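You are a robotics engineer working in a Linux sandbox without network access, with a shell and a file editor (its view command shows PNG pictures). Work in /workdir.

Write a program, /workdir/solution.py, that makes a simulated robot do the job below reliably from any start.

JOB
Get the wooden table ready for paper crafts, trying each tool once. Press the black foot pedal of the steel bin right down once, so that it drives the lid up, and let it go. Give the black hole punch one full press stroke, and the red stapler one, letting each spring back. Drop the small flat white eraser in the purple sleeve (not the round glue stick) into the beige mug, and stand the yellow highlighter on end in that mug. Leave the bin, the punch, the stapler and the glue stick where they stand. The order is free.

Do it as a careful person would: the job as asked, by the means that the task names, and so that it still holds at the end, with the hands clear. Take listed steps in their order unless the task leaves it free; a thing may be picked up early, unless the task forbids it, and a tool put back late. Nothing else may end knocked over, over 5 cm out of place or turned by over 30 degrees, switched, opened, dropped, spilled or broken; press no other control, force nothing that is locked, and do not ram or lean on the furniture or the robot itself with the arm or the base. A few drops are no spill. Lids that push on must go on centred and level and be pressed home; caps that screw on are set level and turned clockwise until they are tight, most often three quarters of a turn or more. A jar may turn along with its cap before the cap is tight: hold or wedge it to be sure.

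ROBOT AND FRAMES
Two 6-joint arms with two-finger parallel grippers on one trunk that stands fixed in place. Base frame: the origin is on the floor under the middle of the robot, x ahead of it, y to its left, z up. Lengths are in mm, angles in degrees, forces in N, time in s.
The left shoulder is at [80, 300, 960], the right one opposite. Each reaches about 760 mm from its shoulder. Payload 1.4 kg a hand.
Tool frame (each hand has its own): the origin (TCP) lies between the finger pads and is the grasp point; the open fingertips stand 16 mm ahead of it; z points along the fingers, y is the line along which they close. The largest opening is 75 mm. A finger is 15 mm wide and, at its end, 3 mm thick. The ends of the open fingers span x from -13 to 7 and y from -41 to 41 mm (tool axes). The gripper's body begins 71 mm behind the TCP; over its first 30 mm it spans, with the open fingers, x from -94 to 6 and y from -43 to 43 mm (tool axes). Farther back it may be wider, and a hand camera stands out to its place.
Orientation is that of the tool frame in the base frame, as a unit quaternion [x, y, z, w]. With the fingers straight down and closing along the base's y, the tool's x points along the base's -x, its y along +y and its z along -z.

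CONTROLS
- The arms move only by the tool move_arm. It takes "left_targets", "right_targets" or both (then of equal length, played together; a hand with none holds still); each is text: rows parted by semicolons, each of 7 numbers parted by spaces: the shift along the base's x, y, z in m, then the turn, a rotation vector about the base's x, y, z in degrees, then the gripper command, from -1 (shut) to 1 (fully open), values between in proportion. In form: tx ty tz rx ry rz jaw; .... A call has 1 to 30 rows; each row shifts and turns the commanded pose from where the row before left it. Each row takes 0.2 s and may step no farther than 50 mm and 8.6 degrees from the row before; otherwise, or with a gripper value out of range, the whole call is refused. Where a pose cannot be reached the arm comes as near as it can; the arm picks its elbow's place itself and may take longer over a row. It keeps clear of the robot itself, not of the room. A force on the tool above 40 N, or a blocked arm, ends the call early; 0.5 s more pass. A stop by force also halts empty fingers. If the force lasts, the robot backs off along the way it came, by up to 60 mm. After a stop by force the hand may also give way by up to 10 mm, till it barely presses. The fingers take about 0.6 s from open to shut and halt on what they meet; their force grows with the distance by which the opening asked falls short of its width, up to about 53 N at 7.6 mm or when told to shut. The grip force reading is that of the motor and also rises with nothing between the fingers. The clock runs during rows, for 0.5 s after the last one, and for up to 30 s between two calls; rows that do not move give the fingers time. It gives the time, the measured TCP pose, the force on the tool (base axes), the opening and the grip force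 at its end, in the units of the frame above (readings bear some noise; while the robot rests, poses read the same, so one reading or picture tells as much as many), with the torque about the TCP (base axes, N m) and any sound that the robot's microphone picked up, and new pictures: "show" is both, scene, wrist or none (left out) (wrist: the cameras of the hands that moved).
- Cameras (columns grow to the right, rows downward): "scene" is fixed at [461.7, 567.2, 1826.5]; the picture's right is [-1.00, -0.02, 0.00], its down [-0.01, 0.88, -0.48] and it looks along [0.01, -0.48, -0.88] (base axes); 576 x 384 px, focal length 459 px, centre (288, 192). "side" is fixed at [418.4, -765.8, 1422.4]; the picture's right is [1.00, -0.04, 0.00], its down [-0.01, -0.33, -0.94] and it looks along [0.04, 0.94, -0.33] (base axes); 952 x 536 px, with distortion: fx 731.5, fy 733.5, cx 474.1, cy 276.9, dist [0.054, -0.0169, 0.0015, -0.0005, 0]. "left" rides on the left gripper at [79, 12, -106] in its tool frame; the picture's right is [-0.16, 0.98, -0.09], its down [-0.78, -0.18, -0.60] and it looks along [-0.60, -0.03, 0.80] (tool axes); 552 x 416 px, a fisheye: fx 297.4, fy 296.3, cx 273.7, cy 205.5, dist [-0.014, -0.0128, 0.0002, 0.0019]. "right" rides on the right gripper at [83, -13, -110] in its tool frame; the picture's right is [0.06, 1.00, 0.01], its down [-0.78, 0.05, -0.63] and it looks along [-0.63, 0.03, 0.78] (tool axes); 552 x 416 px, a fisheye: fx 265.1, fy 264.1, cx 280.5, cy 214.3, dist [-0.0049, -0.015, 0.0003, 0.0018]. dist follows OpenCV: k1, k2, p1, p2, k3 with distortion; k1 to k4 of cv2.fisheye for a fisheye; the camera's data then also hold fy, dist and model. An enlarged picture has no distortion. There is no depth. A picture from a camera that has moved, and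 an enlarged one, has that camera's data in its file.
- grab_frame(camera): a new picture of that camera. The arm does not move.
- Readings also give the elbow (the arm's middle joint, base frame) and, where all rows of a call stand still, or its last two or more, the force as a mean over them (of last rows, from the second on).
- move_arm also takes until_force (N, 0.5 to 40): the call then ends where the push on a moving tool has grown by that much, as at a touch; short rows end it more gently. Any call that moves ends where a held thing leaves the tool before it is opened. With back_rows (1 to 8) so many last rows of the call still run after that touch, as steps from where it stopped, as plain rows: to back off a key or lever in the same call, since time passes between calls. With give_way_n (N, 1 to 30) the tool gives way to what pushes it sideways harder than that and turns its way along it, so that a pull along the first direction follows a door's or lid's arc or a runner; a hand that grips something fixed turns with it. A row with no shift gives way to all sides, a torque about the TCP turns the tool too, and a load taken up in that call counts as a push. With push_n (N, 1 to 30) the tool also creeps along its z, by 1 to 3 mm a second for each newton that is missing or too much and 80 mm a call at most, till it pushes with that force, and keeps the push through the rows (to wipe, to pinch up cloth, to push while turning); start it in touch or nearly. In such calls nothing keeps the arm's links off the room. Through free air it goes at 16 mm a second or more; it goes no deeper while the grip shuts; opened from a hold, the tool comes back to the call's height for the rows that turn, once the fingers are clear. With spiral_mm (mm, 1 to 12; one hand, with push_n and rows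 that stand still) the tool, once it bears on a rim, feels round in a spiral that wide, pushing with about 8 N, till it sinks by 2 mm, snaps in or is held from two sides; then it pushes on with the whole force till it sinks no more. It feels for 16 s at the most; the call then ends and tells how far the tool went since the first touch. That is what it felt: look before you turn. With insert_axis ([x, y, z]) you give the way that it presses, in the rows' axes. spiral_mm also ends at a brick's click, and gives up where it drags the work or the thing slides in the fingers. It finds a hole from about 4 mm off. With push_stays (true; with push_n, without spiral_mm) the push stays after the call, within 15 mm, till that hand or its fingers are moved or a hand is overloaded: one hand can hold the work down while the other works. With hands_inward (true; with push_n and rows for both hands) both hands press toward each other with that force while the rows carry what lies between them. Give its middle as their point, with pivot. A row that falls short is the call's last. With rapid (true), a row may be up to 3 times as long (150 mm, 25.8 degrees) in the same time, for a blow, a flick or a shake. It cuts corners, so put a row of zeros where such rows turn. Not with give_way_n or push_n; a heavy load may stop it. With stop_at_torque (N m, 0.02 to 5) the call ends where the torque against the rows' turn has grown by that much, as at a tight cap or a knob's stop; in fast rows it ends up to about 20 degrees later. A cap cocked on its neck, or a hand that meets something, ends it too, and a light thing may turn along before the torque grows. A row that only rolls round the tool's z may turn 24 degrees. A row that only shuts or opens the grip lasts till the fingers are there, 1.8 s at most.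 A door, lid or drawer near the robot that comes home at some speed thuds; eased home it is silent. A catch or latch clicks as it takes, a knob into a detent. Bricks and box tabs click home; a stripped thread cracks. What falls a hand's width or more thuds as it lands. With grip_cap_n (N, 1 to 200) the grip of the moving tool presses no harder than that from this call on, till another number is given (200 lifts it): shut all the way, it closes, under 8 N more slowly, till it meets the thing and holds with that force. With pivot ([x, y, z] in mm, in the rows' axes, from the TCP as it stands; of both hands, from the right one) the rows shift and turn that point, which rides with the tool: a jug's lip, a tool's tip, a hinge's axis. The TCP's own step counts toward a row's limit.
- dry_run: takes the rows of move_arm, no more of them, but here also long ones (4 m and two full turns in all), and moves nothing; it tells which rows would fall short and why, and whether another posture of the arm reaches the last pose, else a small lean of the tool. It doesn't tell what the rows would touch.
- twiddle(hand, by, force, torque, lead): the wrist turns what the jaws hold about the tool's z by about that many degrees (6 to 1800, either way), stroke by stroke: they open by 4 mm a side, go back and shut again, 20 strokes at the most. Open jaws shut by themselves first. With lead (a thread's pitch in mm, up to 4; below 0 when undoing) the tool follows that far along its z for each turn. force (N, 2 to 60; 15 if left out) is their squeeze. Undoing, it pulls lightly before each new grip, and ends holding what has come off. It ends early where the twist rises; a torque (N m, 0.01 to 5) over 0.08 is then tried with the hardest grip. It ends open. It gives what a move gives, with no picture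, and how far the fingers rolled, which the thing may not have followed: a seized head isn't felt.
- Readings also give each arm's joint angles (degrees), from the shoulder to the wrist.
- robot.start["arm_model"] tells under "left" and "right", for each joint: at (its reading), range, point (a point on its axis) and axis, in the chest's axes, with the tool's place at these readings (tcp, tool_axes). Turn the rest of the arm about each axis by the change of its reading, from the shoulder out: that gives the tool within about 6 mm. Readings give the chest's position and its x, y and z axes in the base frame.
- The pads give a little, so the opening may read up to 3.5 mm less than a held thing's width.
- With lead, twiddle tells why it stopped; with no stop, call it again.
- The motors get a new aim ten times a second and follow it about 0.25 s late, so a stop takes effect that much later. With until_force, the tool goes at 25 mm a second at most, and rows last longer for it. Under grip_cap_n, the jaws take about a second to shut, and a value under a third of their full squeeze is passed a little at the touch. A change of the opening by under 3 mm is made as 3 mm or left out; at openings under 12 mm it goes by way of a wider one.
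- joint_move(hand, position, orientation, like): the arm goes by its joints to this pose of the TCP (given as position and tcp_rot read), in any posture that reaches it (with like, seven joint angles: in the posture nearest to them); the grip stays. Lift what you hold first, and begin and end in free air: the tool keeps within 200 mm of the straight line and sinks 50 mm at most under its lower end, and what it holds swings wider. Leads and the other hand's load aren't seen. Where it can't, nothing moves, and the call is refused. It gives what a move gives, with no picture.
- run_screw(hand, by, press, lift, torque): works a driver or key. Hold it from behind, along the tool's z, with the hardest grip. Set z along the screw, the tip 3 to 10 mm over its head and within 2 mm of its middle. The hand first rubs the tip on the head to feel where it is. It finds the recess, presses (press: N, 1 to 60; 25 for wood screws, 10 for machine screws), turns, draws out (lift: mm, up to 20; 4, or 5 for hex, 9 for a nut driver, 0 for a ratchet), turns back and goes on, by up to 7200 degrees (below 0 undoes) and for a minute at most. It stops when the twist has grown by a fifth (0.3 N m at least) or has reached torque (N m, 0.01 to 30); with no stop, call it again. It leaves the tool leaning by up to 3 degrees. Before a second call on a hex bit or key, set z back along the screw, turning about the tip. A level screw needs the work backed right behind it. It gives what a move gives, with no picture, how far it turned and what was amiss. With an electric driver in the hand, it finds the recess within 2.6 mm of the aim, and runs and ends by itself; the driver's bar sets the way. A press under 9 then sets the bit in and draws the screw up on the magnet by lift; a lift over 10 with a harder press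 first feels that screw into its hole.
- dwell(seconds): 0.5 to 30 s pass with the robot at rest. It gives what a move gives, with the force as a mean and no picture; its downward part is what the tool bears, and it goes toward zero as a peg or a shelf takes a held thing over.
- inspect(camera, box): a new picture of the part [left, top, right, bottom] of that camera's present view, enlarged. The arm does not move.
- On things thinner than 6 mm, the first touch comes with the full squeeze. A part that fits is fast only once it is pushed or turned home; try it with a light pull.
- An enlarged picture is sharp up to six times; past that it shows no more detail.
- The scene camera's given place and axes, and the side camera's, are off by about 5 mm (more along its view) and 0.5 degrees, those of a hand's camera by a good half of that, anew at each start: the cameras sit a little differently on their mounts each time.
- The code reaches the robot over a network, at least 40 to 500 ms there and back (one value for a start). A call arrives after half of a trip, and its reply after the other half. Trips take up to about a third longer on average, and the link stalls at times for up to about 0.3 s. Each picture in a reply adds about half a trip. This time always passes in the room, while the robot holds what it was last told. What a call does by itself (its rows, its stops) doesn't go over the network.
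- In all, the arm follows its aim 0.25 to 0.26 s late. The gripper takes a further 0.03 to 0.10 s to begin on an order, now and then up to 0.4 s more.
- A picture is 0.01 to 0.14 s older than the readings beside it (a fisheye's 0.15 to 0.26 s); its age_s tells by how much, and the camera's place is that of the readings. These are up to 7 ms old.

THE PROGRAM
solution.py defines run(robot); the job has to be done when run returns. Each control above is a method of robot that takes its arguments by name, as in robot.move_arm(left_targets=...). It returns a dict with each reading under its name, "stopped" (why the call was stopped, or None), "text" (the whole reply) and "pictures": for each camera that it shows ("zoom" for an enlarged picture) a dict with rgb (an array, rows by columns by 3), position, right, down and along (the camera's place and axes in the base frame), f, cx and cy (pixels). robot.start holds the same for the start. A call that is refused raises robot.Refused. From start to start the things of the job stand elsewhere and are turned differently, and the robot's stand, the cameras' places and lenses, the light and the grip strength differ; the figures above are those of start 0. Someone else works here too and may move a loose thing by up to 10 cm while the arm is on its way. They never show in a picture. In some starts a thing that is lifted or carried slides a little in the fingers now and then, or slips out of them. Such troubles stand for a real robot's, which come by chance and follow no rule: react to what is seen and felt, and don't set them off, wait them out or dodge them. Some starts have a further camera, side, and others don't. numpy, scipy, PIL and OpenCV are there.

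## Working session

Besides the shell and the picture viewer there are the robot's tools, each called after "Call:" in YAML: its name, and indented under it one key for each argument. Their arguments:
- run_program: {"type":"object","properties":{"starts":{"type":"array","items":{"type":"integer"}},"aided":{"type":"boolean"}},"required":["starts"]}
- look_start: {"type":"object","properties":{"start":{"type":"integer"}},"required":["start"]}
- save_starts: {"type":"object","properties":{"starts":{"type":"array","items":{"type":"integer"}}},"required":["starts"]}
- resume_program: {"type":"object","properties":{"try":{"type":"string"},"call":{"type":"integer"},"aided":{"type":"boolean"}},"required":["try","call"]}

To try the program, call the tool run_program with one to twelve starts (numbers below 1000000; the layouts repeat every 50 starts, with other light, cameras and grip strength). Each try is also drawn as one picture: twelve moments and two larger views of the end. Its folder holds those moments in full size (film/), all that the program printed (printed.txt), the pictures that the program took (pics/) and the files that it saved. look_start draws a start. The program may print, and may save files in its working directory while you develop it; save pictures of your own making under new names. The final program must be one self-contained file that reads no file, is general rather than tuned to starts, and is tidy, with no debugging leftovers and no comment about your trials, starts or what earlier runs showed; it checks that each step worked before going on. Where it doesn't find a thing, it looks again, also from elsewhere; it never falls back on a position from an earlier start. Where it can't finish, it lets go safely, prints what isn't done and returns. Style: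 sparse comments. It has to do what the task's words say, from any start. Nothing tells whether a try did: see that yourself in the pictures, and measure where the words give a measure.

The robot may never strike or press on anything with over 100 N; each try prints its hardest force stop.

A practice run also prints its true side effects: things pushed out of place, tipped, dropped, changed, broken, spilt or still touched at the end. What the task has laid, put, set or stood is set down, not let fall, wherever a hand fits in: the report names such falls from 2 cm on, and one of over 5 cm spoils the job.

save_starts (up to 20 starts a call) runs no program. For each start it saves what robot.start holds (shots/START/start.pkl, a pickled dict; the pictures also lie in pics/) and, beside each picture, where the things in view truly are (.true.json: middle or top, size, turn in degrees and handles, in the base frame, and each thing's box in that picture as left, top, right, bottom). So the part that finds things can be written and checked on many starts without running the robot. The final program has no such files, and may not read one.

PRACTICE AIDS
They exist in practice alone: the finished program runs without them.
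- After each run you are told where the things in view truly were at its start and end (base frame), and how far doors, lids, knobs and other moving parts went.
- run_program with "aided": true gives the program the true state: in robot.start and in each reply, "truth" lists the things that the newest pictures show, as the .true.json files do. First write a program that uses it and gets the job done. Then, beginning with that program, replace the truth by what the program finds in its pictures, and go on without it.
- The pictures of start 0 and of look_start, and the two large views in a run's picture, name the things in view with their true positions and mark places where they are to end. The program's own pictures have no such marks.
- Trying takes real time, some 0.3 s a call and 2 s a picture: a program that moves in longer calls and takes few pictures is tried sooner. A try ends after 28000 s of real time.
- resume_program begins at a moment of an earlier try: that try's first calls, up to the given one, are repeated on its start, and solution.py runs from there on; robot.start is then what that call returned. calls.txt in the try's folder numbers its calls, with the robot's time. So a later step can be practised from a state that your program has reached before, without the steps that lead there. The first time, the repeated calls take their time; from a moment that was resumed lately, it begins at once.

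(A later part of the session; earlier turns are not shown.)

Call:
run_program:
  starts: [175,168,171,159,178,179,181,182,183,184,185,187]
  aided: true

```text
start 175: the program ran to its end; ended at 267 s after 161 calls; force stops 0; side effects: none; picture: runs/026_start175/film.png
truly, at the start (base frame, mm): trash can pedal middle [620.0, -123.0, 933.0], turned to -0.0 degrees (shut 0.0, open 6.0); hole punch lever middle [626.0, 31.0, 948.0], turned to -0.0 degrees (shut 0.0, open 16.0); stapler arm middle [494.0, -26.0, 938.0], turned to -0.0 degrees (shut 0.0, open 9.0); eraser middle [411.0, 135.0, 900.0], turned -94.0 degrees; cart mug top [537.0, 177.0, 899.0], turned 17.0 degrees; highlighter middle [557.0, 371.0, 902.0], turned 170.0 degrees; mug middle [554.0, 182.0, 944.0], turned 17.0 degrees; stapler middle [494.0, -24.0, 911.0], turned -85.0 degrees; trash can middle [703.0, -248.0, 1066.0], turned -146.0 degrees; hole punch middle [636.0, 29.0, 912.0], turned -102.0 degrees
truly, at the end (base frame, mm): trash can pedal middle [620.0, -124.0, 933.0], turned to -0.0 degrees (shut 0.0, open 6.0); hole punch lever middle [626.0, 31.0, 948.0], turned to -0.0 degrees (shut 0.0, open 16.0); stapler arm middle [494.0, -26.0, 938.0], turned to -0.0 degrees (shut 0.0, open 9.0); eraser middle [546.0, 174.0, 905.0], turned -1.0 degrees; cart mug top [537.0, 177.0, 899.0], turned 17.0 degrees; highlighter middle [539.0, 199.0, 960.0], turned 35.0 degrees; mug middle [554.0, 182.0, 944.0], turned 17.0 degrees; stapler middle [494.0, -24.0, 911.0], turned -85.0 degrees; trash can middle [703.0, -248.0, 1066.0], turned -146.0 degrees
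truly, parts that move: trash can pedal turns from 0 (shut) to 6 (open) degrees: -0 at the start, -0 to 6.5 on the way, -0 at the end; hole punch lever turns from 0 (shut) to 16 (open) degrees: -0 at the start, -0 to 16 on the way, -0 at the end; stapler arm turns from 0 (shut) to 9 (open) degrees: -0 at the start, -0 to 9 on the way, -0 at the end; trash can lid turns from 0 (shut) to 94 (open) degrees: -0 at the start, -0 to 38.9 on the way, -0 at the end
Done.

start 168: the program ran to its end; ended at 227 s after 142 calls; force stops 0; side effects: none; picture: runs/026_start168/film.png
truly, at the start (base frame, mm): trash can pedal middle [484.0, -293.0, 949.0], turned to -0.0 degrees (shut 0.0, open 6.0); hole punch lever middle [608.0, -20.0, 965.0], turned to -0.0 degrees (shut 0.0, open 16.0); stapler arm middle [446.0, -85.0, 949.0], turned to -0.0 degrees (shut 0.0, open 9.0); eraser middle [390.0, 56.0, 916.0], turned 100.0 degrees; cart mug top [541.0, 131.0, 915.0], turned -112.0 degrees; highlighter middle [508.0, 218.0, 918.0], turned 37.0 degrees; mug middle [534.0, 114.0, 960.0], turned -112.0 degrees; stapler middle [446.0, -84.0, 925.0], turned -88.0 degrees; trash can middle [624.0, -239.0, 1082.0], turned -69.0 degrees
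truly, at the end (base frame, mm): trash can pedal middle [484.0, -293.0, 949.0], turned to -0.0 degrees (shut 0.0, open 6.0); hole punch lever middle [608.0, -20.0, 965.0], turned to -0.0 degrees (shut 0.0, open 16.0); stapler arm middle [446.0, -85.0, 949.0], turned to -0.0 degrees (shut 0.0, open 9.0); eraser middle [547.0, 124.0, 921.0], turned 158.0 degrees; cart mug top [541.0, 131.0, 915.0], turned -112.0 degrees; highlighter middle [559.0, 146.0, 976.0], turned -10.0 degrees; stapler middle [446.0, -84.0, 925.0], turned -88.0 degrees; mug middle [534.0, 114.0, 960.0], turned -112.0 degrees; trash can middle [624.0, -239.0, 1082.0], turned -69.0 degrees; trash can lid middle [623.0, -240.0, 1273.0], turned to -0.0 degrees (shut 0.0, open 94.0)
truly, parts that move: trash can pedal turns from 0 (shut) to 6 (open) degrees: -0 at the start, -0 to 6.5 on the way, -0 at the end; hole punch lever turns from 0 (shut) to 16 (open) degrees: -0 at the start, -0 to 16 on the way, -0 at the end; stapler arm turns from 0 (shut) to 9 (open) degrees: -0 at the start, -0 to 9 on the way, -0 at the end; trash can lid turns from 0 (shut) to 94 (open) degrees: -0 at the start, -0 to 21.2 on the way, -0 at the end
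Done.

start 171: the program ran to its end; ended at 269 s after 139 calls; force stops 0; side effects: none; picture: runs/026_start171/film.png
truly, at the start (base frame, mm): trash can pedal middle [519.0, -279.0, 935.0], turned to -0.0 degrees (shut 0.0, open 6.0); hole punch lever middle [598.0, -131.0, 952.0], turned to -0.0 degrees (shut 0.0, open 16.0); stapler arm middle [453.0, -201.0, 935.0], turned to -0.0 degrees (shut 0.0, open 9.0); eraser middle [428.0, -25.0, 902.0], turned 117.0 degrees; cart mug top [484.0, 72.0, 901.0], turned 4.0 degrees; highlighter middle [478.0, 241.0, 905.0], turned -111.0 degrees; mug middle [502.0, 74.0, 946.0], turned 4.0 degrees; stapler middle [453.0, -199.0, 911.0], turned -78.0 degrees; trash can middle [632.0, -377.0, 1069.0], turned -131.0 degrees
truly, at the end (base frame, mm): trash can pedal middle [519.0, -279.0, 935.0], turned to -0.0 degrees (shut 0.0, open 6.0); hole punch lever middle [598.0, -131.0, 952.0], turned to -0.0 degrees (shut 0.0, open 16.0); stapler arm middle [453.0, -201.0, 935.0], turned to -0.0 degrees (shut 0.0, open 9.0); eraser middle [486.0, 74.0, 907.0], turned 166.0 degrees; cart mug top [484.0, 72.0, 901.0], turned 4.0 degrees; highlighter middle [475.0, 50.0, 962.0], turned -81.0 degrees; stapler middle [453.0, -199.0, 911.0], turned -78.0 degrees; mug middle [502.0, 74.0, 946.0], turned 4.0 degrees; trash can middle [632.0, -377.0, 1069.0], turned -131.0 degrees; hole punch middle [607.0, -136.0, 914.0], turned -121.0 degrees; trash can lid middle [632.0, -377.0, 1259.0], turned to -0.0 degrees (shut 0.0, open 94.0)
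truly, parts that move: trash can pedal turns from 0 (shut) to 6 (open) degrees: -0 at the start, -0 to 6.5 on the way, -0 at the end; hole punch lever turns from 0 (shut) to 16 (open) degrees: -0 at the start, -0 to 16 on the way, -0 at the end; stapler arm turns from 0 (shut) to 9 (open) degrees: -0 at the start, -0 to 9 on the way, -0 at the end; trash can lid turns from 0 (shut) to 94 (open) degrees: -0 at the start, -0 to 25.8 on the way, -0 at the end
Done.

start 159: the program ran to its end; ended at 342 s after 200 calls; force stops 0; side effects: none; picture: runs/026_start159/film.png
truly, at the start (base frame, mm): trash can pedal middle [590.0, -171.0, 942.0], turned to -0.0 degrees (shut 0.0, open 6.0); hole punch lever middle [682.0, 57.0, 957.0], turned to -0.0 degrees (shut 0.0, open 16.0); stapler arm middle [549.0, -15.0, 947.0], turned to -0.0 degrees (shut 0.0, open 9.0); eraser middle [466.0, 107.0, 909.0], turned 47.0 degrees; cart mug top [606.0, 246.0, 908.0], turned 66.0 degrees; highlighter middle [563.0, 356.0, 912.0], turned -125.0 degrees; mug middle [613.0, 263.0, 953.0], turned 66.0 degrees; stapler middle [548.0, -14.0, 920.0], turned -63.0 degrees
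truly, at the end (base frame, mm): trash can pedal middle [590.0, -171.0, 942.0], turned to -0.0 degrees (shut 0.0, open 6.0); hole punch lever middle [682.0, 57.0, 957.0], turned to -0.0 degrees (shut 0.0, open 16.0); stapler arm middle [549.0, -15.0, 947.0], turned to -0.0 degrees (shut 0.0, open 9.0); eraser middle [610.0, 231.0, 919.0], turned 159.0 degrees; cart mug top [606.0, 246.0, 908.0], turned 66.0 degrees; highlighter middle [608.0, 248.0, 969.0], turned -3.0 degrees; mug middle [613.0, 263.0, 953.0], turned 66.0 degrees; stapler middle [548.0, -14.0, 920.0], turned -63.0 degrees
truly, parts that move: trash can pedal turns from 0 (shut) to 6 (open) degrees: -0 at the start, -0 to 6.5 on the way, -0 at the end; hole punch lever turns from 0 (shut) to 16 (open) degrees: -0 at the start, -0 to 16 on the way, -0 at the end; stapler arm turns from 0 (shut) to 9 (open) degrees: -0 at the start, -0 to 9 on the way, -0 at the end; trash can lid turns from 0 (shut) to 94 (open) degrees: -0 at the start, -0 to 24.2 on the way, -0 at the end
the left arm stopped in row 7 (left hand): the held thing left the tool; the commanded pose is now the measured one
Done.

start 178: the program ran to its end; ended at 286 s after 161 calls; force stops 0; side effects: none; picture: runs/026_start178/film.png
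truly, at the start (base frame, mm): trash can pedal middle [610.0, -243.0, 937.0], turned to -0.0 degrees (shut 0.0, open 6.0); hole punch lever middle [669.0, 123.0, 954.0], turned to -0.0 degrees (shut 0.0, open 16.0); stapler arm middle [511.0, 40.0, 937.0], turned to -0.0 degrees (shut 0.0, open 9.0); eraser middle [449.0, 157.0, 904.0], turned 19.0 degrees; cart mug top [562.0, 244.0, 903.0], turned 17.0 degrees; highlighter middle [470.0, 301.0, 907.0], turned 19.0 degrees; mug middle [580.0, 249.0, 948.0], turned 17.0 degrees; stapler middle [511.0, 41.0, 913.0], turned -123.0 degrees; hole punch middle [676.0, 130.0, 916.0], turned -45.0 degrees
truly, at the end (base frame, mm): trash can pedal middle [610.0, -243.0, 937.0], turned to -0.0 degrees (shut 0.0, open 6.0); hole punch lever middle [669.0, 123.0, 954.0], turned to -0.0 degrees (shut 0.0, open 16.0); stapler arm middle [511.0, 40.0, 937.0], turned to -0.0 degrees (shut 0.0, open 9.0); eraser middle [565.0, 243.0, 909.0], turned -7.0 degrees; cart mug top [562.0, 244.0, 903.0], turned 17.0 degrees; highlighter middle [562.0, 244.0, 954.0], turned 29.0 degrees; mug middle [580.0, 249.0, 948.0], turned 17.0 degrees; stapler middle [511.0, 41.0, 913.0], turned -123.0 degrees; hole punch middle [676.0, 130.0, 916.0], turned -45.0 degrees
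truly, parts that move: trash can pedal turns from 0 (shut) to 6 (open) degrees: -0 at the start, -0 to 6.5 on the way, -0 at the end; hole punch lever turns from 0 (shut) to 16 (open) degrees: -0 at the start, -0 to 16 on the way, -0 at the end; stapler arm turns from 0 (shut) to 9 (open) degrees: -0 at the start, -0 to 9 on the way, -0 at the end; trash can lid turns from 0 (shut) to 94 (open) degrees: -0 at the start, -0 to 30.4 on the way, -0 at the end
Done.

start 179: the program ran to its end; ended at 210 s after 141 calls; force stops 0; side effects: none; picture: runs/026_start179/film.png
truly, at the start (base frame, mm): trash can pedal middle [600.0, -344.0, 948.0], turned to -0.0 degrees (shut 0.0, open 6.0); hole punch lever middle [709.0, -78.0, 963.0], turned to -0.0 degrees (shut 0.0, open 16.0); stapler arm middle [560.0, -151.0, 948.0], turned to -0.0 degrees (shut 0.0, open 9.0); eraser middle [516.0, -8.0, 914.0], turned -63.0 degrees; cart mug top [576.0, 154.0, 914.0], turned 148.0 degrees; highlighter middle [673.0, 259.0, 917.0], turned -152.0 degrees; mug middle [561.0, 164.0, 959.0], turned 148.0 degrees; stapler middle [561.0, -150.0, 924.0], turned -105.0 degrees
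truly, at the end (base frame, mm): trash can pedal middle [600.0, -344.0, 948.0], turned to -0.0 degrees (shut 0.0, open 6.0); hole punch lever middle [709.0, -78.0, 963.0], turned to -0.0 degrees (shut 0.0, open 16.0); stapler arm middle [560.0, -151.0, 948.0], turned to -0.0 degrees (shut 0.0, open 9.0); eraser middle [575.0, 154.0, 919.0], turned -16.0 degrees; cart mug top [576.0, 154.0, 914.0], turned 148.0 degrees; highlighter middle [808.0, 187.0, 917.0], turned -104.0 degrees; stapler middle [560.0, -150.0, 924.0], turned -105.0 degrees; mug middle [561.0, 164.0, 959.0], turned 148.0 degrees
truly, parts that move: trash can pedal turns from 0 (shut) to 6 (open) degrees: -0 at the start, -0 to 6.5 on the way, -0 at the end; hole punch lever turns from 0 (shut) to 16 (open) degrees: -0 at the start, -0 to 16 on the way, -0 at the end; stapler arm turns from 0 (shut) to 9 (open) degrees: -0 at the start, -0 to 9 on the way, -0 at the end; trash can lid turns from 0 (shut) to 94 (open) degrees: -0 at the start, -0 to 24.5 on the way, -0 at the end
the highlighter is not in the hand
no hand can get at the highlighter
no hand can get at the highlighter
no hand can get at the highlighter
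no hand can get at the highlighter
no hand can get at the highlighter
no hand can get at the highlighter
no hand can get at the highlighter
the highlighter did not get into the mug
Not done: putting the highlighter into the mug

start 181: the program ran to its end; ended at 214 s after 141 calls; force stops 0; side effects: none; picture: runs/026_start181/film.png
truly, at the start (base frame, mm): trash can pedal middle [522.0, -346.0, 932.0], turned to -0.0 degrees (shut 0.0, open 6.0); hole punch lever middle [698.0, -4.0, 951.0], turned to -0.0 degrees (shut 0.0, open 16.0); stapler arm middle [545.0, -50.0, 937.0], turned to -0.0 degrees (shut 0.0, open 9.0); eraser middle [503.0, 84.0, 899.0], turned -37.0 degrees; cart mug top [622.0, 131.0, 898.0], turned 23.0 degrees; highlighter middle [608.0, 323.0, 902.0], turned 80.0 degrees; mug middle [639.0, 138.0, 943.0], turned 23.0 degrees; stapler middle [546.0, -48.0, 910.0], turned -134.0 degrees; trash can middle [668.0, -312.0, 1066.0], turned -77.0 degrees; glue stick middle [807.0, 165.0, 938.0], turned 126.0 degrees; hole punch middle [707.0, -9.0, 912.0], turned -117.0 degrees
truly, at the end (base frame, mm): trash can pedal middle [522.0, -346.0, 932.0], turned to -0.0 degrees (shut 0.0, open 6.0); hole punch lever middle [698.0, -4.0, 951.0], turned to -0.0 degrees (shut 0.0, open 16.0); stapler arm middle [545.0, -50.0, 937.0], turned to -0.0 degrees (shut 0.0, open 9.0); eraser middle [629.0, 126.0, 904.0], turned 0.0 degrees; cart mug top [622.0, 131.0, 898.0], turned 23.0 degrees; highlighter middle [625.0, 121.0, 953.0], turned 77.0 degrees; stapler middle [546.0, -49.0, 910.0], turned -134.0 degrees; trash can middle [668.0, -312.0, 1066.0], turned -77.0 degrees; mug middle [639.0, 138.0, 943.0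], turned 23.0 degrees; trash can lid middle [667.0, -312.0, 1256.0], turned to -0.0 degrees (shut 0.0, open 94.0)
truly, parts that move: trash can pedal turns from 0 (shut) to 6 (open) degrees: -0 at the start, -0 to 6.5 on the way, -0 at the end; hole punch lever turns from 0 (shut) to 16 (open) degrees: -0 at the start, -0 to 16 on the way, -0 at the end; stapler arm turns from 0 (shut) to 9 (open) degrees: -0 at the start, -0 to 9 on the way, -0 at the end; trash can lid turns from 0 (shut) to 94 (open) degrees: -0 at the start, -0 to 18.6 on the way, -0 at the end
Done.

start 182: the program ran to its end; ended at 286 s after 182 calls; force stops 0; side effects: none; picture: runs/026_start182/film.png
truly, at the start (base frame, mm): trash can pedal middle [625.0, -144.0, 929.0], turned to -0.0 degrees (shut 0.0, open 6.0); hole punch lever middle [709.0, 102.0, 948.0], turned to -0.0 degrees (shut 0.0, open 16.0); stapler arm middle [560.0, 0.0, 929.0], turned to -0.0 degrees (shut 0.0, open 9.0); eraser middle [495.0, 145.0, 896.0], turned 160.0 degrees; cart mug top [601.0, 258.0, 895.0], turned 75.0 degrees; highlighter middle [549.0, 366.0, 899.0], turned -127.0 degrees; mug middle [606.0, 276.0, 940.0], turned 75.0 degrees; stapler middle [560.0, 1.0, 905.0], turned -92.0 degrees; trash can middle [774.0, -137.0, 1063.0], turned -88.0 degrees
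truly, at the end (base frame, mm): trash can pedal middle [625.0, -144.0, 929.0], turned to -0.0 degrees (shut 0.0, open 6.0); hole punch lever middle [709.0, 102.0, 948.0], turned to -0.0 degrees (shut 0.0, open 16.0); stapler arm middle [560.0, 0.0, 929.0], turned to -0.0 degrees (shut 0.0, open 9.0); eraser middle [608.0, 259.0, 901.0], turned 169.0 degrees; cart mug top [601.0, 258.0, 895.0], turned 75.0 degrees; highlighter middle [597.0, 259.0, 947.0], turned 77.0 degrees; mug middle [606.0, 276.0, 940.0], turned 75.0 degrees; stapler middle [560.0, 1.0, 905.0], turned -92.0 degrees
truly, parts that move: trash can pedal turns from 0 (shut) to 6 (open) degrees: -0 at the start, -0 to 6.5 on the way, -0 at the end; hole punch lever turns from 0 (shut) to 16 (open) degrees: -0 at the start, -0 to 16 on the way, -0 at the end; stapler arm turns from 0 (shut) to 9 (open) degrees: -0 at the start, -0 to 9 on the way, -0 at the end; trash can lid turns from 0 (shut) to 94 (open) degrees: -0 at the start, -0 to 23.8 on the way, -0 at the end
the highlighter is not in the hand
Done.

start 183: the program ran to its end; ended at 239 s after 149 calls; force stops 0; side effects: none; picture: runs/026_start183/film.png
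truly, at the start (base frame, mm): trash can pedal middle [569.0, -222.0, 939.0], turned to -0.0 degrees (shut 0.0, open 6.0); hole punch lever middle [638.0, -1.0, 954.0], turned to -0.0 degrees (shut 0.0, open 16.0); stapler arm middle [495.0, -68.0, 939.0], turned to -0.0 degrees (shut 0.0, open 9.0); eraser middle [435.0, 66.0, 906.0], turned -87.0 degrees; cart mug top [542.0, 220.0, 905.0], turned 43.0 degrees; highlighter middle [489.0, 351.0, 909.0], turned -30.0 degrees; stapler middle [495.0, -67.0, 915.0], turned -97.0 degrees; mug middle [555.0, 233.0, 950.0], turned 43.0 degrees; trash can middle [677.0, -327.0, 1073.0], turned -134.0 degrees; hole punch middle [647.0, 3.0, 918.0], turned -67.0 degrees
truly, at the end (base frame, mm): trash can pedal middle [569.0, -222.0, 939.0], turned to -0.0 degrees (shut 0.0, open 6.0); hole punch lever middle [638.0, -1.0, 954.0], turned to -0.0 degrees (shut 0.0, open 16.0); stapler arm middle [495.0, -68.0, 939.0], turned to -0.0 degrees (shut 0.0, open 9.0); eraser middle [548.0, 217.0, 911.0], turned 9.0 degrees; cart mug top [542.0, 220.0, 905.0], turned 43.0 degrees; highlighter middle [524.0, 239.0, 966.0], turned -49.0 degrees; mug middle [555.0, 233.0, 950.0], turned 43.0 degrees; stapler middle [496.0, -67.0, 915.0], turned -97.0 degrees; trash can middle [677.0, -327.0, 1073.0], turned -134.0 degrees; trash can lid middle [676.0, -326.0, 1263.0], turned to -0.0 degrees (shut 0.0, open 94.0)
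truly, parts that move: trash can pedal turns from 0 (shut) to 6 (open) degrees: -0 at the start, -0 to 6.5 on the way, -0 at the end; hole punch lever turns from 0 (shut) to 16 (open) degrees: -0 at the start, -0 to 16 on the way, -0 at the end; stapler arm turns from 0 (shut) to 9 (open) degrees: -0 at the start, -0 to 9 on the way, -0 at the end; trash can lid turns from 0 (shut) to 94 (open) degrees: -0 at the start, -0 to 28.5 on the way, -0 at the end
Done.

start 184: the program ran to its end; ended at 245 s after 158 calls; force stops 0; side effects: none; picture: runs/026_start184/film.png
truly, at the start (base frame, mm): trash can pedal middle [568.0, -198.0, 939.0], turned to -0.0 degrees (shut 0.0, open 6.0); hole punch lever middle [705.0, -3.0, 954.0], turned to -0.0 degrees (shut 0.0, open 16.0); stapler arm middle [537.0, -57.0, 941.0], turned to -0.0 degrees (shut 0.0, open 9.0); eraser middle [501.0, 56.0, 906.0], turned 12.0 degrees; cart mug top [574.0, 150.0, 905.0], turned -47.0 degrees; highlighter middle [570.0, 280.0, 909.0], turned 130.0 degrees; mug middle [586.0, 137.0, 950.0], turned -47.0 degrees; stapler middle [538.0, -56.0, 916.0], turned -127.0 degrees; trash can middle [713.0, -238.0, 1073.0], turned -106.0 degrees; hole punch middle [709.0, -12.0, 918.0], turned -156.0 degrees
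truly, at the end (base frame, mm): trash can pedal middle [568.0, -198.0, 939.0], turned to -0.0 degrees (shut 0.0, open 6.0); hole punch lever middle [705.0, -3.0, 954.0], turned to -0.0 degrees (shut 0.0, open 16.0); stapler arm middle [537.0, -57.0, 941.0], turned to -0.0 degrees (shut 0.0, open 9.0); eraser middle [574.0, 148.0, 911.0], turned -18.0 degrees; cart mug top [574.0, 150.0, 905.0], turned -47.0 degrees; highlighter middle [580.0, 173.0, 966.0], turned -7.0 degrees; mug middle [586.0, 137.0, 950.0], turned -47.0 degrees; stapler middle [538.0, -56.0, 916.0], turned -127.0 degrees; trash can middle [713.0, -238.0, 1073.0], turned -106.0 degrees
truly, parts that move: trash can pedal turns from 0 (shut) to 6 (open) degrees: -0 at the start, -0 to 6.5 on the way, -0 at the end; hole punch lever turns from 0 (shut) to 16 (open) degrees: -0 at the start, -0 to 16 on the way, -0 at the end; stapler arm turns from 0 (shut) to 9 (open) degrees: -0 at the start, -0 to 9 on the way, -0 at the end; trash can lid turns from 0 (shut) to 94 (open) degrees: -0 at the start, -0 to 25.9 on the way, -0 at the end
Done.

start 185: the program ran to its end; ended at 222 s after 134 calls; force stops 0; side effects: none; picture: runs/026_start185/film.png
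truly, at the start (base frame, mm): trash can pedal middle [615.0, -291.0, 933.0], turned to -0.0 degrees (shut 0.0, open 6.0); hole punch lever middle [732.0, 52.0, 948.0], turned to -0.0 degrees (shut 0.0, open 16.0); stapler arm middle [558.0, -27.0, 935.0], turned to -0.0 degrees (shut 0.0, open 9.0); eraser middle [501.0, 109.0, 899.0], turned 153.0 degrees; highlighter middle [583.0, 372.0, 902.0], turned 56.0 degrees; mug middle [633.0, 174.0, 944.0], turned 2.0 degrees; stapler middle [557.0, -26.0, 910.0], turned -69.0 degrees; trash can middle [757.0, -241.0, 1066.0], turned -71.0 degrees; hole punch middle [737.0, 44.0, 911.0], turned -149.0 degrees
truly, at the end (base frame, mm): trash can pedal middle [615.0, -291.0, 933.0], turned to -0.0 degrees (shut 0.0, open 6.0); hole punch lever middle [732.0, 52.0, 948.0], turned to -0.0 degrees (shut 0.0, open 16.0); stapler arm middle [558.0, -27.0, 935.0], turned to -0.0 degrees (shut 0.0, open 9.0); eraser middle [622.0, 167.0, 904.0], turned -164.0 degrees; cart mug top [615.0, 173.0, 899.0], turned 2.0 degrees; highlighter middle [603.0, 189.0, 960.0], turned -51.0 degrees; mug middle [633.0, 174.0, 944.0], turned 2.0 degrees; stapler middle [557.0, -26.0, 910.0], turned -69.0 degrees
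truly, parts that move: trash can pedal turns from 0 (shut) to 6 (open) degrees: -0 at the start, -0 to 6.5 on the way, -0 at the end; hole punch lever turns from 0 (shut) to 16 (open) degrees: -0 at the start, -0 to 16 on the way, -0 at the end; stapler arm turns from 0 (shut) to 9 (open) degrees: -0 at the start, -0 to 9 on the way, -0 at the end; trash can lid turns from 0 (shut) to 94 (open) degrees: -0 at the start, -0 to 24.6 on the way, -0 at the end
Done.

start 187: the program ran to its end; ended at 320 s after 179 calls; force stops 0; side effects: none; picture: runs/026_start187/film.png
truly, at the start (base frame, mm): trash can pedal middle [560.0, -113.0, 946.0], turned to -0.0 degrees (shut 0.0, open 6.0); hole punch lever middle [696.0, 77.0, 961.0], turned to -0.0 degrees (shut 0.0, open 16.0); stapler arm middle [549.0, 4.0, 951.0], turned to -0.0 degrees (shut 0.0, open 9.0); eraser middle [494.0, 151.0, 913.0], turned 74.0 degrees; highlighter middle [561.0, 421.0, 916.0], turned -150.0 degrees; mug middle [587.0, 256.0, 957.0], turned -66.0 degrees; trash can middle [675.0, -209.0, 1080.0], turned -130.0 degrees; stapler middle [550.0, 5.0, 924.0], turned -142.0 degrees
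truly, at the end (base frame, mm): trash can pedal middle [560.0, -113.0, 946.0], turned to -0.0 degrees (shut 0.0, open 6.0); hole punch lever middle [696.0, 77.0, 961.0], turned to -0.0 degrees (shut 0.0, open 16.0); stapler arm middle [549.0, 4.0, 951.0], turned to -0.0 degrees (shut 0.0, open 9.0); eraser middle [586.0, 287.0, 918.0], turned 156.0 degrees; cart mug top [580.0, 273.0, 912.0], turned -66.0 degrees; highlighter middle [580.0, 263.0, 973.0], turned 5.0 degrees; mug middle [587.0, 256.0, 957.0], turned -66.0 degrees; trash can middle [675.0, -209.0, 1080.0], turned -130.0 degrees; stapler middle [550.0, 5.0, 924.0], turned -142.0 degrees
truly, parts that move: trash can pedal turns from 0 (shut) to 6 (open) degrees: -0 at the start, -0 to 6.5 on the way, -0 at the end; hole punch lever turns from 0 (shut) to 16 (open) degrees: -0 at the start, -0 to 16 on the way, -0 at the end; stapler arm turns from 0 (shut) to 9 (open) degrees: -0 at the start, -0 to 9 on the way, -0 at the end; trash can lid turns from 0 (shut) to 94 (open) degrees: -0 at the start, -0 to 21.5 on the way, -0 at the end
the left arm stopped in row 5 (left hand): the held thing left the tool; the commanded pose is now the measured one
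Done.
```

```bash
cd /workdir && ls && wc -l src/*.py && cat runs/026_start179/notes.txt | head -150; cat runs/026_start179/printed.txt | tail -30
```

```text
cam.py
dev
kin.py
mk.sh
mont.py
pics
runs
shots
solution.py
src
start0
truths.py
view
   75 src/10_head.py
   86 src/20_shapes.py
  209 src/30_arm.py
  153 src/40_view.py
  352 src/50_scene.py
  224 src/55_plans.py
  348 src/60_job.py
   23 src/70_run.py
 1470 total
[22|7] find stapler [ 566.3 -151.4    1.3    1. ] err(6,-2,1,-0)
[22|7] find highlighter [677.4 259.2   3.6   1. ] err(4,0,1,-0)
[22|7] find eraser [519.6  -9.    5.2   1. ] err(4,-1,-0,1)
[22|7] find mug [579.8 153.1   2.6   1. ] err(3,-1,-2,-0)
[22|7] find hole punch [719.1 -84.    2.4   1. ] err(3,1,-1,0)
[22|7] find bin [ 753.7 -345.1    3.1    1. ] err(4,-1,-1,-0)
[22|7] find glue stick [856.4  59.4  -0.    1. ] 
[22|7] find napkin holder [956.3 -65.3   1.4   1. ] 
[27|9] in place bin True {'sta': 1, 'hig': 1, 'era': 1, 'mug': 1, 'hol': 1, 'bin': 2, 'glu': 1, 'nap': 1} err(1,-0,-2,-0)
[27|9] plan bin right cost 52 tilt 27 bank 25 None True [-13.2  40.5  60.2  56.   13.5  82. ]
[28|9]    at [ 0.1  1.6 23.4] rot 1 lag 1 aimz -9 open 0.0 [0.7, -1.0, 1.6] -0.0 -0.0 F=[] 
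[29|9]    at [-0.3  0.1  4.5] rot 0 lag 0 aimz -6 open 0.0 [-0.4, 0.9, 2.2] -0.0 -0.0 F=[] 
[31|10]    at [-0.8 -0.3  1.8] rot 1 lag 1 aimz -11 open 0.0 [5.9, -2.5, 4.6] 0.0 -0.0 F=[] 
[32|10]    at [-0.4  1.6  1.4] rot 0 lag 4 aimz -20 open 0.0 [-5.7, 2.4, 0.3] 0.0 -0.0 F=[3.5] 
[33|10]    at [-0.1  1.7  0.4] rot 1 lag 7 aimz -34 open 0.0 [5.5, -1.3, 9.0] 0.0 -0.0 F=[6.] 
[34|10]    at [ 0.2  1.9 -0.4] rot 1 lag 10 aimz -48 open 0.0 [6.8, -2.9, 10.4] 0.0 -0.0 F=[8.5] 
[35|10]    at [ 1.   1.3 -1.4] rot 1 lag 13 aimz -60 open 0.0 [3.5, -0.5, 12.2] 0.0 -0.0 F=[11.] 
[36|10]    at [ 1.9  1.7 -2.6] rot 1 lag 16 aimz -73 open 0.0 [-6.2, 2.4, 9.5] 0.0 0.0 F=[13.5] 
[37|10]    at [ 2.2  2.7 -5.7] rot 1 lag 19 aimz -83 open 0.0 [0.0, 0.3, 13.9] 0.5 5.6 F=[16.] 
[38|10]    at [  3.    3.2 -13.5] rot 1 lag 22 aimz -89 open 0.0 [2.1, 0.4, 14.9] 2.3 24.5 F=[18.5] 
[39|10]    at [  3.    3.8 -32.4] rot 2 lag 24 aimz -88 open 0.0 [6.8, -0.3, 16.7] 6.5 24.5 F=[21.] 
[40|10]    at [  4.5   2.7 -35.7] rot 2 lag 28 aimz -111 open 0.0 [-0.1, -0.3, 21.1] 6.5 24.5 F=[23.5] 
[41|10]    at [  5.1   3.4 -40.7] rot 2 lag 31 aimz -118 open 0.0 [4.4, 0.4, 24.1] 6.5 24.5 F=[26.] 
[42|10]    at [  5.6   3.8 -42.4] rot 2 lag 34 aimz -129 open 0.0 [3.4, 0.1, 27.7] 6.5 24.5 F=[28.5] 
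[42|10] depths bin  [-1.3 -1.4 -1.9 -2.1 -2.1 -0.   7.  25.6 26.4 30.3 30.5]
[43|10]    at [  5.7   3.7 -42.4] rot 2 lag 34 aimz -129 open 0.0 [2.5, 1.0, 27.0] 6.5 24.5 F=[] 
[44|10]    at [13.7  4.  50.8] rot 1 lag 1 aimz 10 open 0.0 [1.1, -0.1, -4.2] -0.0 -0.0 F=[] 
[48|12] in place hole punch True {'sta': 0, 'hig': 1, 'era': 2, 'mug': 1, 'hol': 2, 'bin': 1, 'glu': 2, 'nap': 2} err(-1,0,-1,0)
[48|12] plan hole punch right cost 80 tilt 50 bank -42 None True [ 24.6  55.   38.5  36.6  -3.4 -57.1]
[49|12]    at [ 2.  1. 19.] rot 1 lag 1 aimz -5 open 0.0 [-11.0, -5.4, -2.1] -0.0  F=[] 
[50|12]    at [-1.1 -1.9  5.7] rot 0 lag 0 aimz -3 open 0.0 [3.4, 1.8, 2.1] -0.0  F=[] 
[51|12]    at [-1.2 -2.5  3.2] rot 1 lag 1 aimz -0 open 0.0 [10.1, 5.1, 3.5] -0.0  F=[] 
[52|12]    at [-1.  -1.3  2.9] rot 1 lag 1 aimz 0 open 0.0 [8.9, 4.1, 3.0] -0.0  F=[] 
[53|12]    at [-0.4 -0.6  3. ] rot 1 lag 1 aimz -0 open 0.0 [8.5, 4.3, 2.1] -0.0  F=[] 
[56|14]    at [ 0.3 -0.   2.8] rot 1 lag 1 aimz -6 open 0.0 [12.6, 6.2, 4.8] -0.0  F=[] 
[57|14]    at [2.7 1.8 1.5] rot 1 lag 6 aimz -35 open 0.0 [-1.3, -0.3, 1.8] -0.0  F=[3.5] 
[58|14]    at [ 4.9  1.7 -2.8] rot 2 lag 10 aimz -57 open 0.0 [1.2, -0.1, 5.8] 3.1  F=[6.] 
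[59|14]    at [  7.9   1.8 -10.3] rot 2 lag 14 aimz -77 open 0.0 [3.9, 1.1, 10.6] 8.9  F=[8.5] 
[60|14]    at [ 10.5   2.9 -18.2] rot 3 lag 18 aimz -98 open 0.0 [-4.3, -2.8, 9.4] 13.3  F=[11.] 
[61|14]    at [ 11.3   3.9 -22.8] rot 2 lag 23 aimz -120 open 0.0 [-6.4, -2.7, 12.3] 16.0  F=[13.5] 
[62|14]    at [ 11.4   4.5 -24.1] rot 1 lag 28 aimz -142 open 0.0 [0.5, 0.9, 15.9] 16.0  F=[16.] 
[63|14]    at [ 11.6   5.9 -27.4] rot 2 lag 32 aimz -157 open 0.0 [-0.8, -0.1, 17.9] 16.0  F=[18.5] 
[63|14] depths hole punch  [-2.4  0.   5.7 11.6 14.  12.9 14.3]
[64|14]    at [ 11.6   5.9 -27.5] rot 2 lag 32 aimz -157 open 0.0 [-0.9, -0.6, 18.0] 16.0  F=[] 
[65|14]    at [ 8.  22.4 48.1] rot 0 lag 0 aimz 4 open 0.0 [6.8, 2.8, 1.6] -0.0  F=[] 
[69|16] in place stapler True {'sta': 2, 'hig': 1, 'era': 2, 'mug': 1, 'hol': 1, 'bin': 1, 'glu': 1, 'nap': 2} err(2,-0,-1,-0)
[69|16] plan stapler right cost 51 tilt 35 bank 0 None True [19.5 39.6 55.5 49.9  0.  -0. ]
[70|16]    at [ 1.1  1.3 22.5] rot 1 lag 1 aimz -8 open 0.0 [0.3, 0.5, 1.6] -0.0  F=[] 
[71|16]    at [-0.8 -0.8 -0.2] rot 0 lag 0 aimz -0 open 0.0 [1.9, 1.0, 1.3] -0.0  F=[] 
[73|17]    at [-0.3 -1.4 -0.6] rot 0 lag 0 aimz -3 open 0.0 [5.6, 1.6, 3.8] -0.0  F=[] 
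[74|17]    at [ 0.7 -0.1 -1.5] rot 0 lag 4 aimz -20 open 0.0 [5.3, 0.9, 6.0] -0.0  F=[3.5] 
[75|17]    at [ 0.4  0.1 -3.2] rot 0 lag 8 aimz -33 open 0.0 [-2.5, -1.2, 4.0] 0.5  F=[6.] 
[76|17]    at [ 0.4 -0.1 -5.9] rot 0 lag 11 aimz -46 open 0.0 [6.3, 2.8, 9.9] 2.1  F=[8.5] 
[77|17]    at [  1.1   1.  -10.2] rot 0 lag 14 aimz -57 open 0.0 [3.6, 0.8, 10.8] 4.1  F=[11.] 
[78|17]    at [  0.7   1.4 -13.1] rot 0 lag 17 aimz -70 open 0.0 [-1.9, -1.6, 10.7] 5.4  F=[13.5] 
[79|17]    at [  2.    2.6 -15.7] rot 0 lag 20 aimz -82 open 0.0 [-4.0, -3.1, 11.8] 6.5  F=[16.] 
[80|17]    at [  4.1   1.6 -18.8] rot 1 lag 24 aimz -92 open 0.0 [2.8, 2.0, 17.1] 7.7  F=[18.5] 
[81|17]    at [  9.    3.1 -24.9] rot 2 lag 28 aimz -98 open 0.0 [6.1, 3.4, 19.4] 9.0  F=[21.] 
[82|17]    at [ 11.7   1.8 -27. ] rot 3 lag 33 aimz -111 open 0.0 [5.0, 3.8, 20.6] 9.0  F=[23.5] 
[83|17]    at [ 12.4   4.3 -27.9] rot 4 lag 35 aimz -118 open 0.0 [3.3, 3.4, 21.7] 9.0  F=[25.5 28.1] 
[83|17] depths stapler  [-0.7 -0.1  1.3  4.5  6.2  7.4  9.3 14.3 14.5 14.3]
[84|17]    at [ 12.4   4.3 -27.8] rot 4 lag 35 aimz -118 open 0.0 [2.9, 3.7, 21.9] 9.0  F=[] 
[85|17]    at [-8.4 16.4 47.5] rot 1 lag 1 aimz 11 open 0.0 [6.4, 2.5, 2.3] -0.0  F=[] 
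[90|19] in place eraser True {'sta': 2, 'hig': 1, 'era': 1, 'mug': 1, 'hol': 2, 'bin': 1, 'glu': 1, 'nap': 2} err(1,-1,-0,1)
[90|19] plan eraser left cost 62 tilt 30 bank 0 -30 True [-31.2  48.   52.   53.7 -15.   27.7]
[91|19]    at [-6.5 -0.  27.1] rot 0 lag 0 aimz -6 open 50.0 [6.7, -2.7, 2.8] 
[92|19]    at [ 0.8 -0.4  2.5] rot 1 lag 1 aimz -10 open 50.0 [3.6, -0.9, 3.9] 
[93|19]    at [ 0.7 -0.   2.1] rot 1 lag 1 aimz -14 open 50.0 [6.6, -3.1, 7.9] 
[95|20]    at [ 0.4 -4.   1.6] rot 1 lag 1 aimz -14 open 30.0 [3.8, -1.9, 7.6] 
[96|20]    at [-0.4 -2.9  1.2] rot 1 lag 1 aimz -17 open 30.0 [-4.8, 1.4, 4.2] 
[97|20]    at [-0.5 -2.6  1.2] rot 1 lag 1 aimz -17 open 30.0 [-9.7, 3.5, 2.1] 
[98|20]    at [-0.4 -2.3  1.3] rot 1 lag 1 aimz -17 open 30.0 [-9.0, 3.2, 3.0] 
[99|20]    at [-0.2 -1.9  1.7] rot 2 lag 2 aimz -18 open 30.0 [1.2, -1.7, 5.4] 
[100|20]       truth eraser [515.0, -8.0, 914.0] -> [522.0, -10.0, 915.0] -63.0 1
[100|20]    at [4.3 6.4 1.8] rot 2 lag 2 aimz -18 open 21.1 [-5.3, 1.6, 3.2] 
[101|20]       truth eraser [522.0, -10.0, 915.0] -> [505.0, 5.0, 958.0] -63.0 1
[101|20]    at [-15.5  -2.1  47.7] rot 1 lag 1 aimz 10 open 21.1 [-6.5, 1.5, -4.6] 
[102|20]       truth eraser [505.0, 5.0, 958.0] -> [573.0, 148.0, 1052.0] -17.0 15
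[105|22] in place mug True {'sta': 2, 'hig': 2, 'mug': 2, 'hol': 2, 'bin': 2, 'glu': 1, 'nap': 1} err(1,-1,-1,-1)
[105|22] plan mug left cost 54 tilt 45 bank 0 -30 True [-15.6  25.2  75.2  34.7  -0.    0. ]
[106|22]       truth eraser [573.0, 148.0, 1052.0] -> [574.0, 150.0, 1017.0] -17.0 14
[106|22]    at [-0.7  2.8 12.1] rot 2 lag 2 aimz 11 open 21.1 [7.3, -2.7, 1.9] 
[107|22]       truth eraser [574.0, 150.0, 1017.0] -> [575.0, 153.0, 1009.0] -16.0 14
[107|22]    at [0.2 0.1 3. ] rot 1 lag 1 aimz 8 open 21.1 [8.8, -2.1, 2.7] 
[109|23]       truth eraser [575.0, 153.0, 1008.0] -> [575.0, 154.0, 919.0] -16.0 0
[109|23]    at [-0.3 -0.9  3. ] rot 1 lag 1 aimz 8 open 38.1 [5.3, -2.4, 2.2] 
[110|23]    at [-0.   0.9 48. ] rot 1 lag 1 aimz -2 open 38.1 [-4.6, 0.9, -2.8] 
[113|24] shows eraser True
[113|24] on floor [ -2.1   0.1 340. ] true [ -1.7  -0.2 344. ] eye [-78.6 -58.3 275.6]
[114|24]       truth highlighter [673.0, 259.0, 917.0] -> [727.0, 214.0, 917.0] -135.0 158
[115|24]       truth highlighter [727.0, 214.0, 917.0] -> [739.0, 204.0, 917.0] -126.0 162
[118|27] find highlighter [739.3 203.    4.1   1. ] err(0,-1,-1,1)
[118|27] in place highlighter False {'sta': 2, 'mug': 1, 'hol': 1, 'bin': 2, 'glu': 3, 'nap': 2, 'hig': 3} err(0,-1,-1,1)
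[122|29] in place highlighter True {'sta': 1, 'mug': 1, 'hol': 1, 'bin': 1, 'glu': 2, 'nap': 1, 'hig': 2} err(0,-1,-1,1)
[122|29] plan highlighter left cost 330 tilt 41 bank -30 30 False [  -1.    66.7   31.2   45.8  -21.4 -104.4]
[123|29]    at [ 1.3 -7.  29.3] rot 1 lag 1 aimz -9 open 68.8 [-8.5, 1.2, 0.0] 
[124|29]    at [-1.3 -0.9 12.5] rot 2 lag 2 aimz -23 open 68.8 [-7.7, 1.5, 4.5] 
[125|29]    at [-2.1 -0.3 12.9] rot 2 lag 2 aimz -29 open 68.8 [5.3, 1.9, 8.0] 
[126|29]    at [-2.  -0.3 13. ] rot 2 lag 2 aimz -29 open 68.8 [6.3, 2.6, 6.7] 
[127|29]    at [-1.9 -0.2 13.1] rot 3 lag 3 aimz -29 open 68.8 [3.8, 2.7, 7.5] 
[129|30]    at [-1.1  1.2  8.2] rot 2 lag 2 aimz -24 open 50.3 [-3.6, 1.4, 3.0] 
[130|30]    at [-1.3  1.3  8.3] rot 3 lag 3 aimz -34 open 50.3 [5.3, 1.2, 9.4] 
[131|30]    at [-1.3  1.1  8.3] rot 4 lag 4 aimz -34 open 50.3 [4.2, 0.7, 7.4] 
[132|30]    at [-0.9  1.   8.8] rot 4 lag 4 aimz -35 open 50.3 [5.4, 1.4, 8.1] 
[133|30]       truth highlighter [739.0, 204.0, 917.0] -> [743.0, 198.0, 917.0] -117.0 162
[133|30]    at [ 4.1  0.5 -5.4] rot 3 lag 3 aimz -20 open 0.0 [-4.2, 0.7, 2.0] 
[134|30]       truth highlighter [743.0, 198.0, 917.0] -> [807.0, 187.0, 917.0] -104.0 176
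[134|30]    at [-7.2 10.1 17.7] rot 8 lag 8 aimz -44 open 68.1 [3.8, 1.0, 4.5] 
[135|30]    at [  0.4 -19.2  45.4] rot 1 lag 1 aimz 11 open 68.5 [11.6, -0.2, -0.2] 
[140|33] find highlighter [808.5 185.7   4.5   1. ] err(0,-1,-1,0)
[140|33] TROUBLE the highlighter is not in the hand
[140|33] TROUBLE no hand can get at the highlighter
[140|33] TROUBLE no hand can get at the highlighter
[140|33] TROUBLE no hand can get at the highlighter
[140|33] TROUBLE no hand can get at the highlighter
[140|33] TROUBLE no hand can get at the highlighter
[140|33] TROUBLE no hand can get at the highlighter
[140|33] TROUBLE no hand can get at the highlighter
[140|33] TROUBLE the highlighter did not get into the mug
the highlighter is not in the hand
no hand can get at the highlighter
no hand can get at the highlighter
no hand can get at the highlighter
no hand can get at the highlighter
no hand can get at the highlighter
no hand can get at the highlighter
no hand can get at the highlighter
the highlighter did not get into the mug
Not done: putting the highlighter into the mug
```

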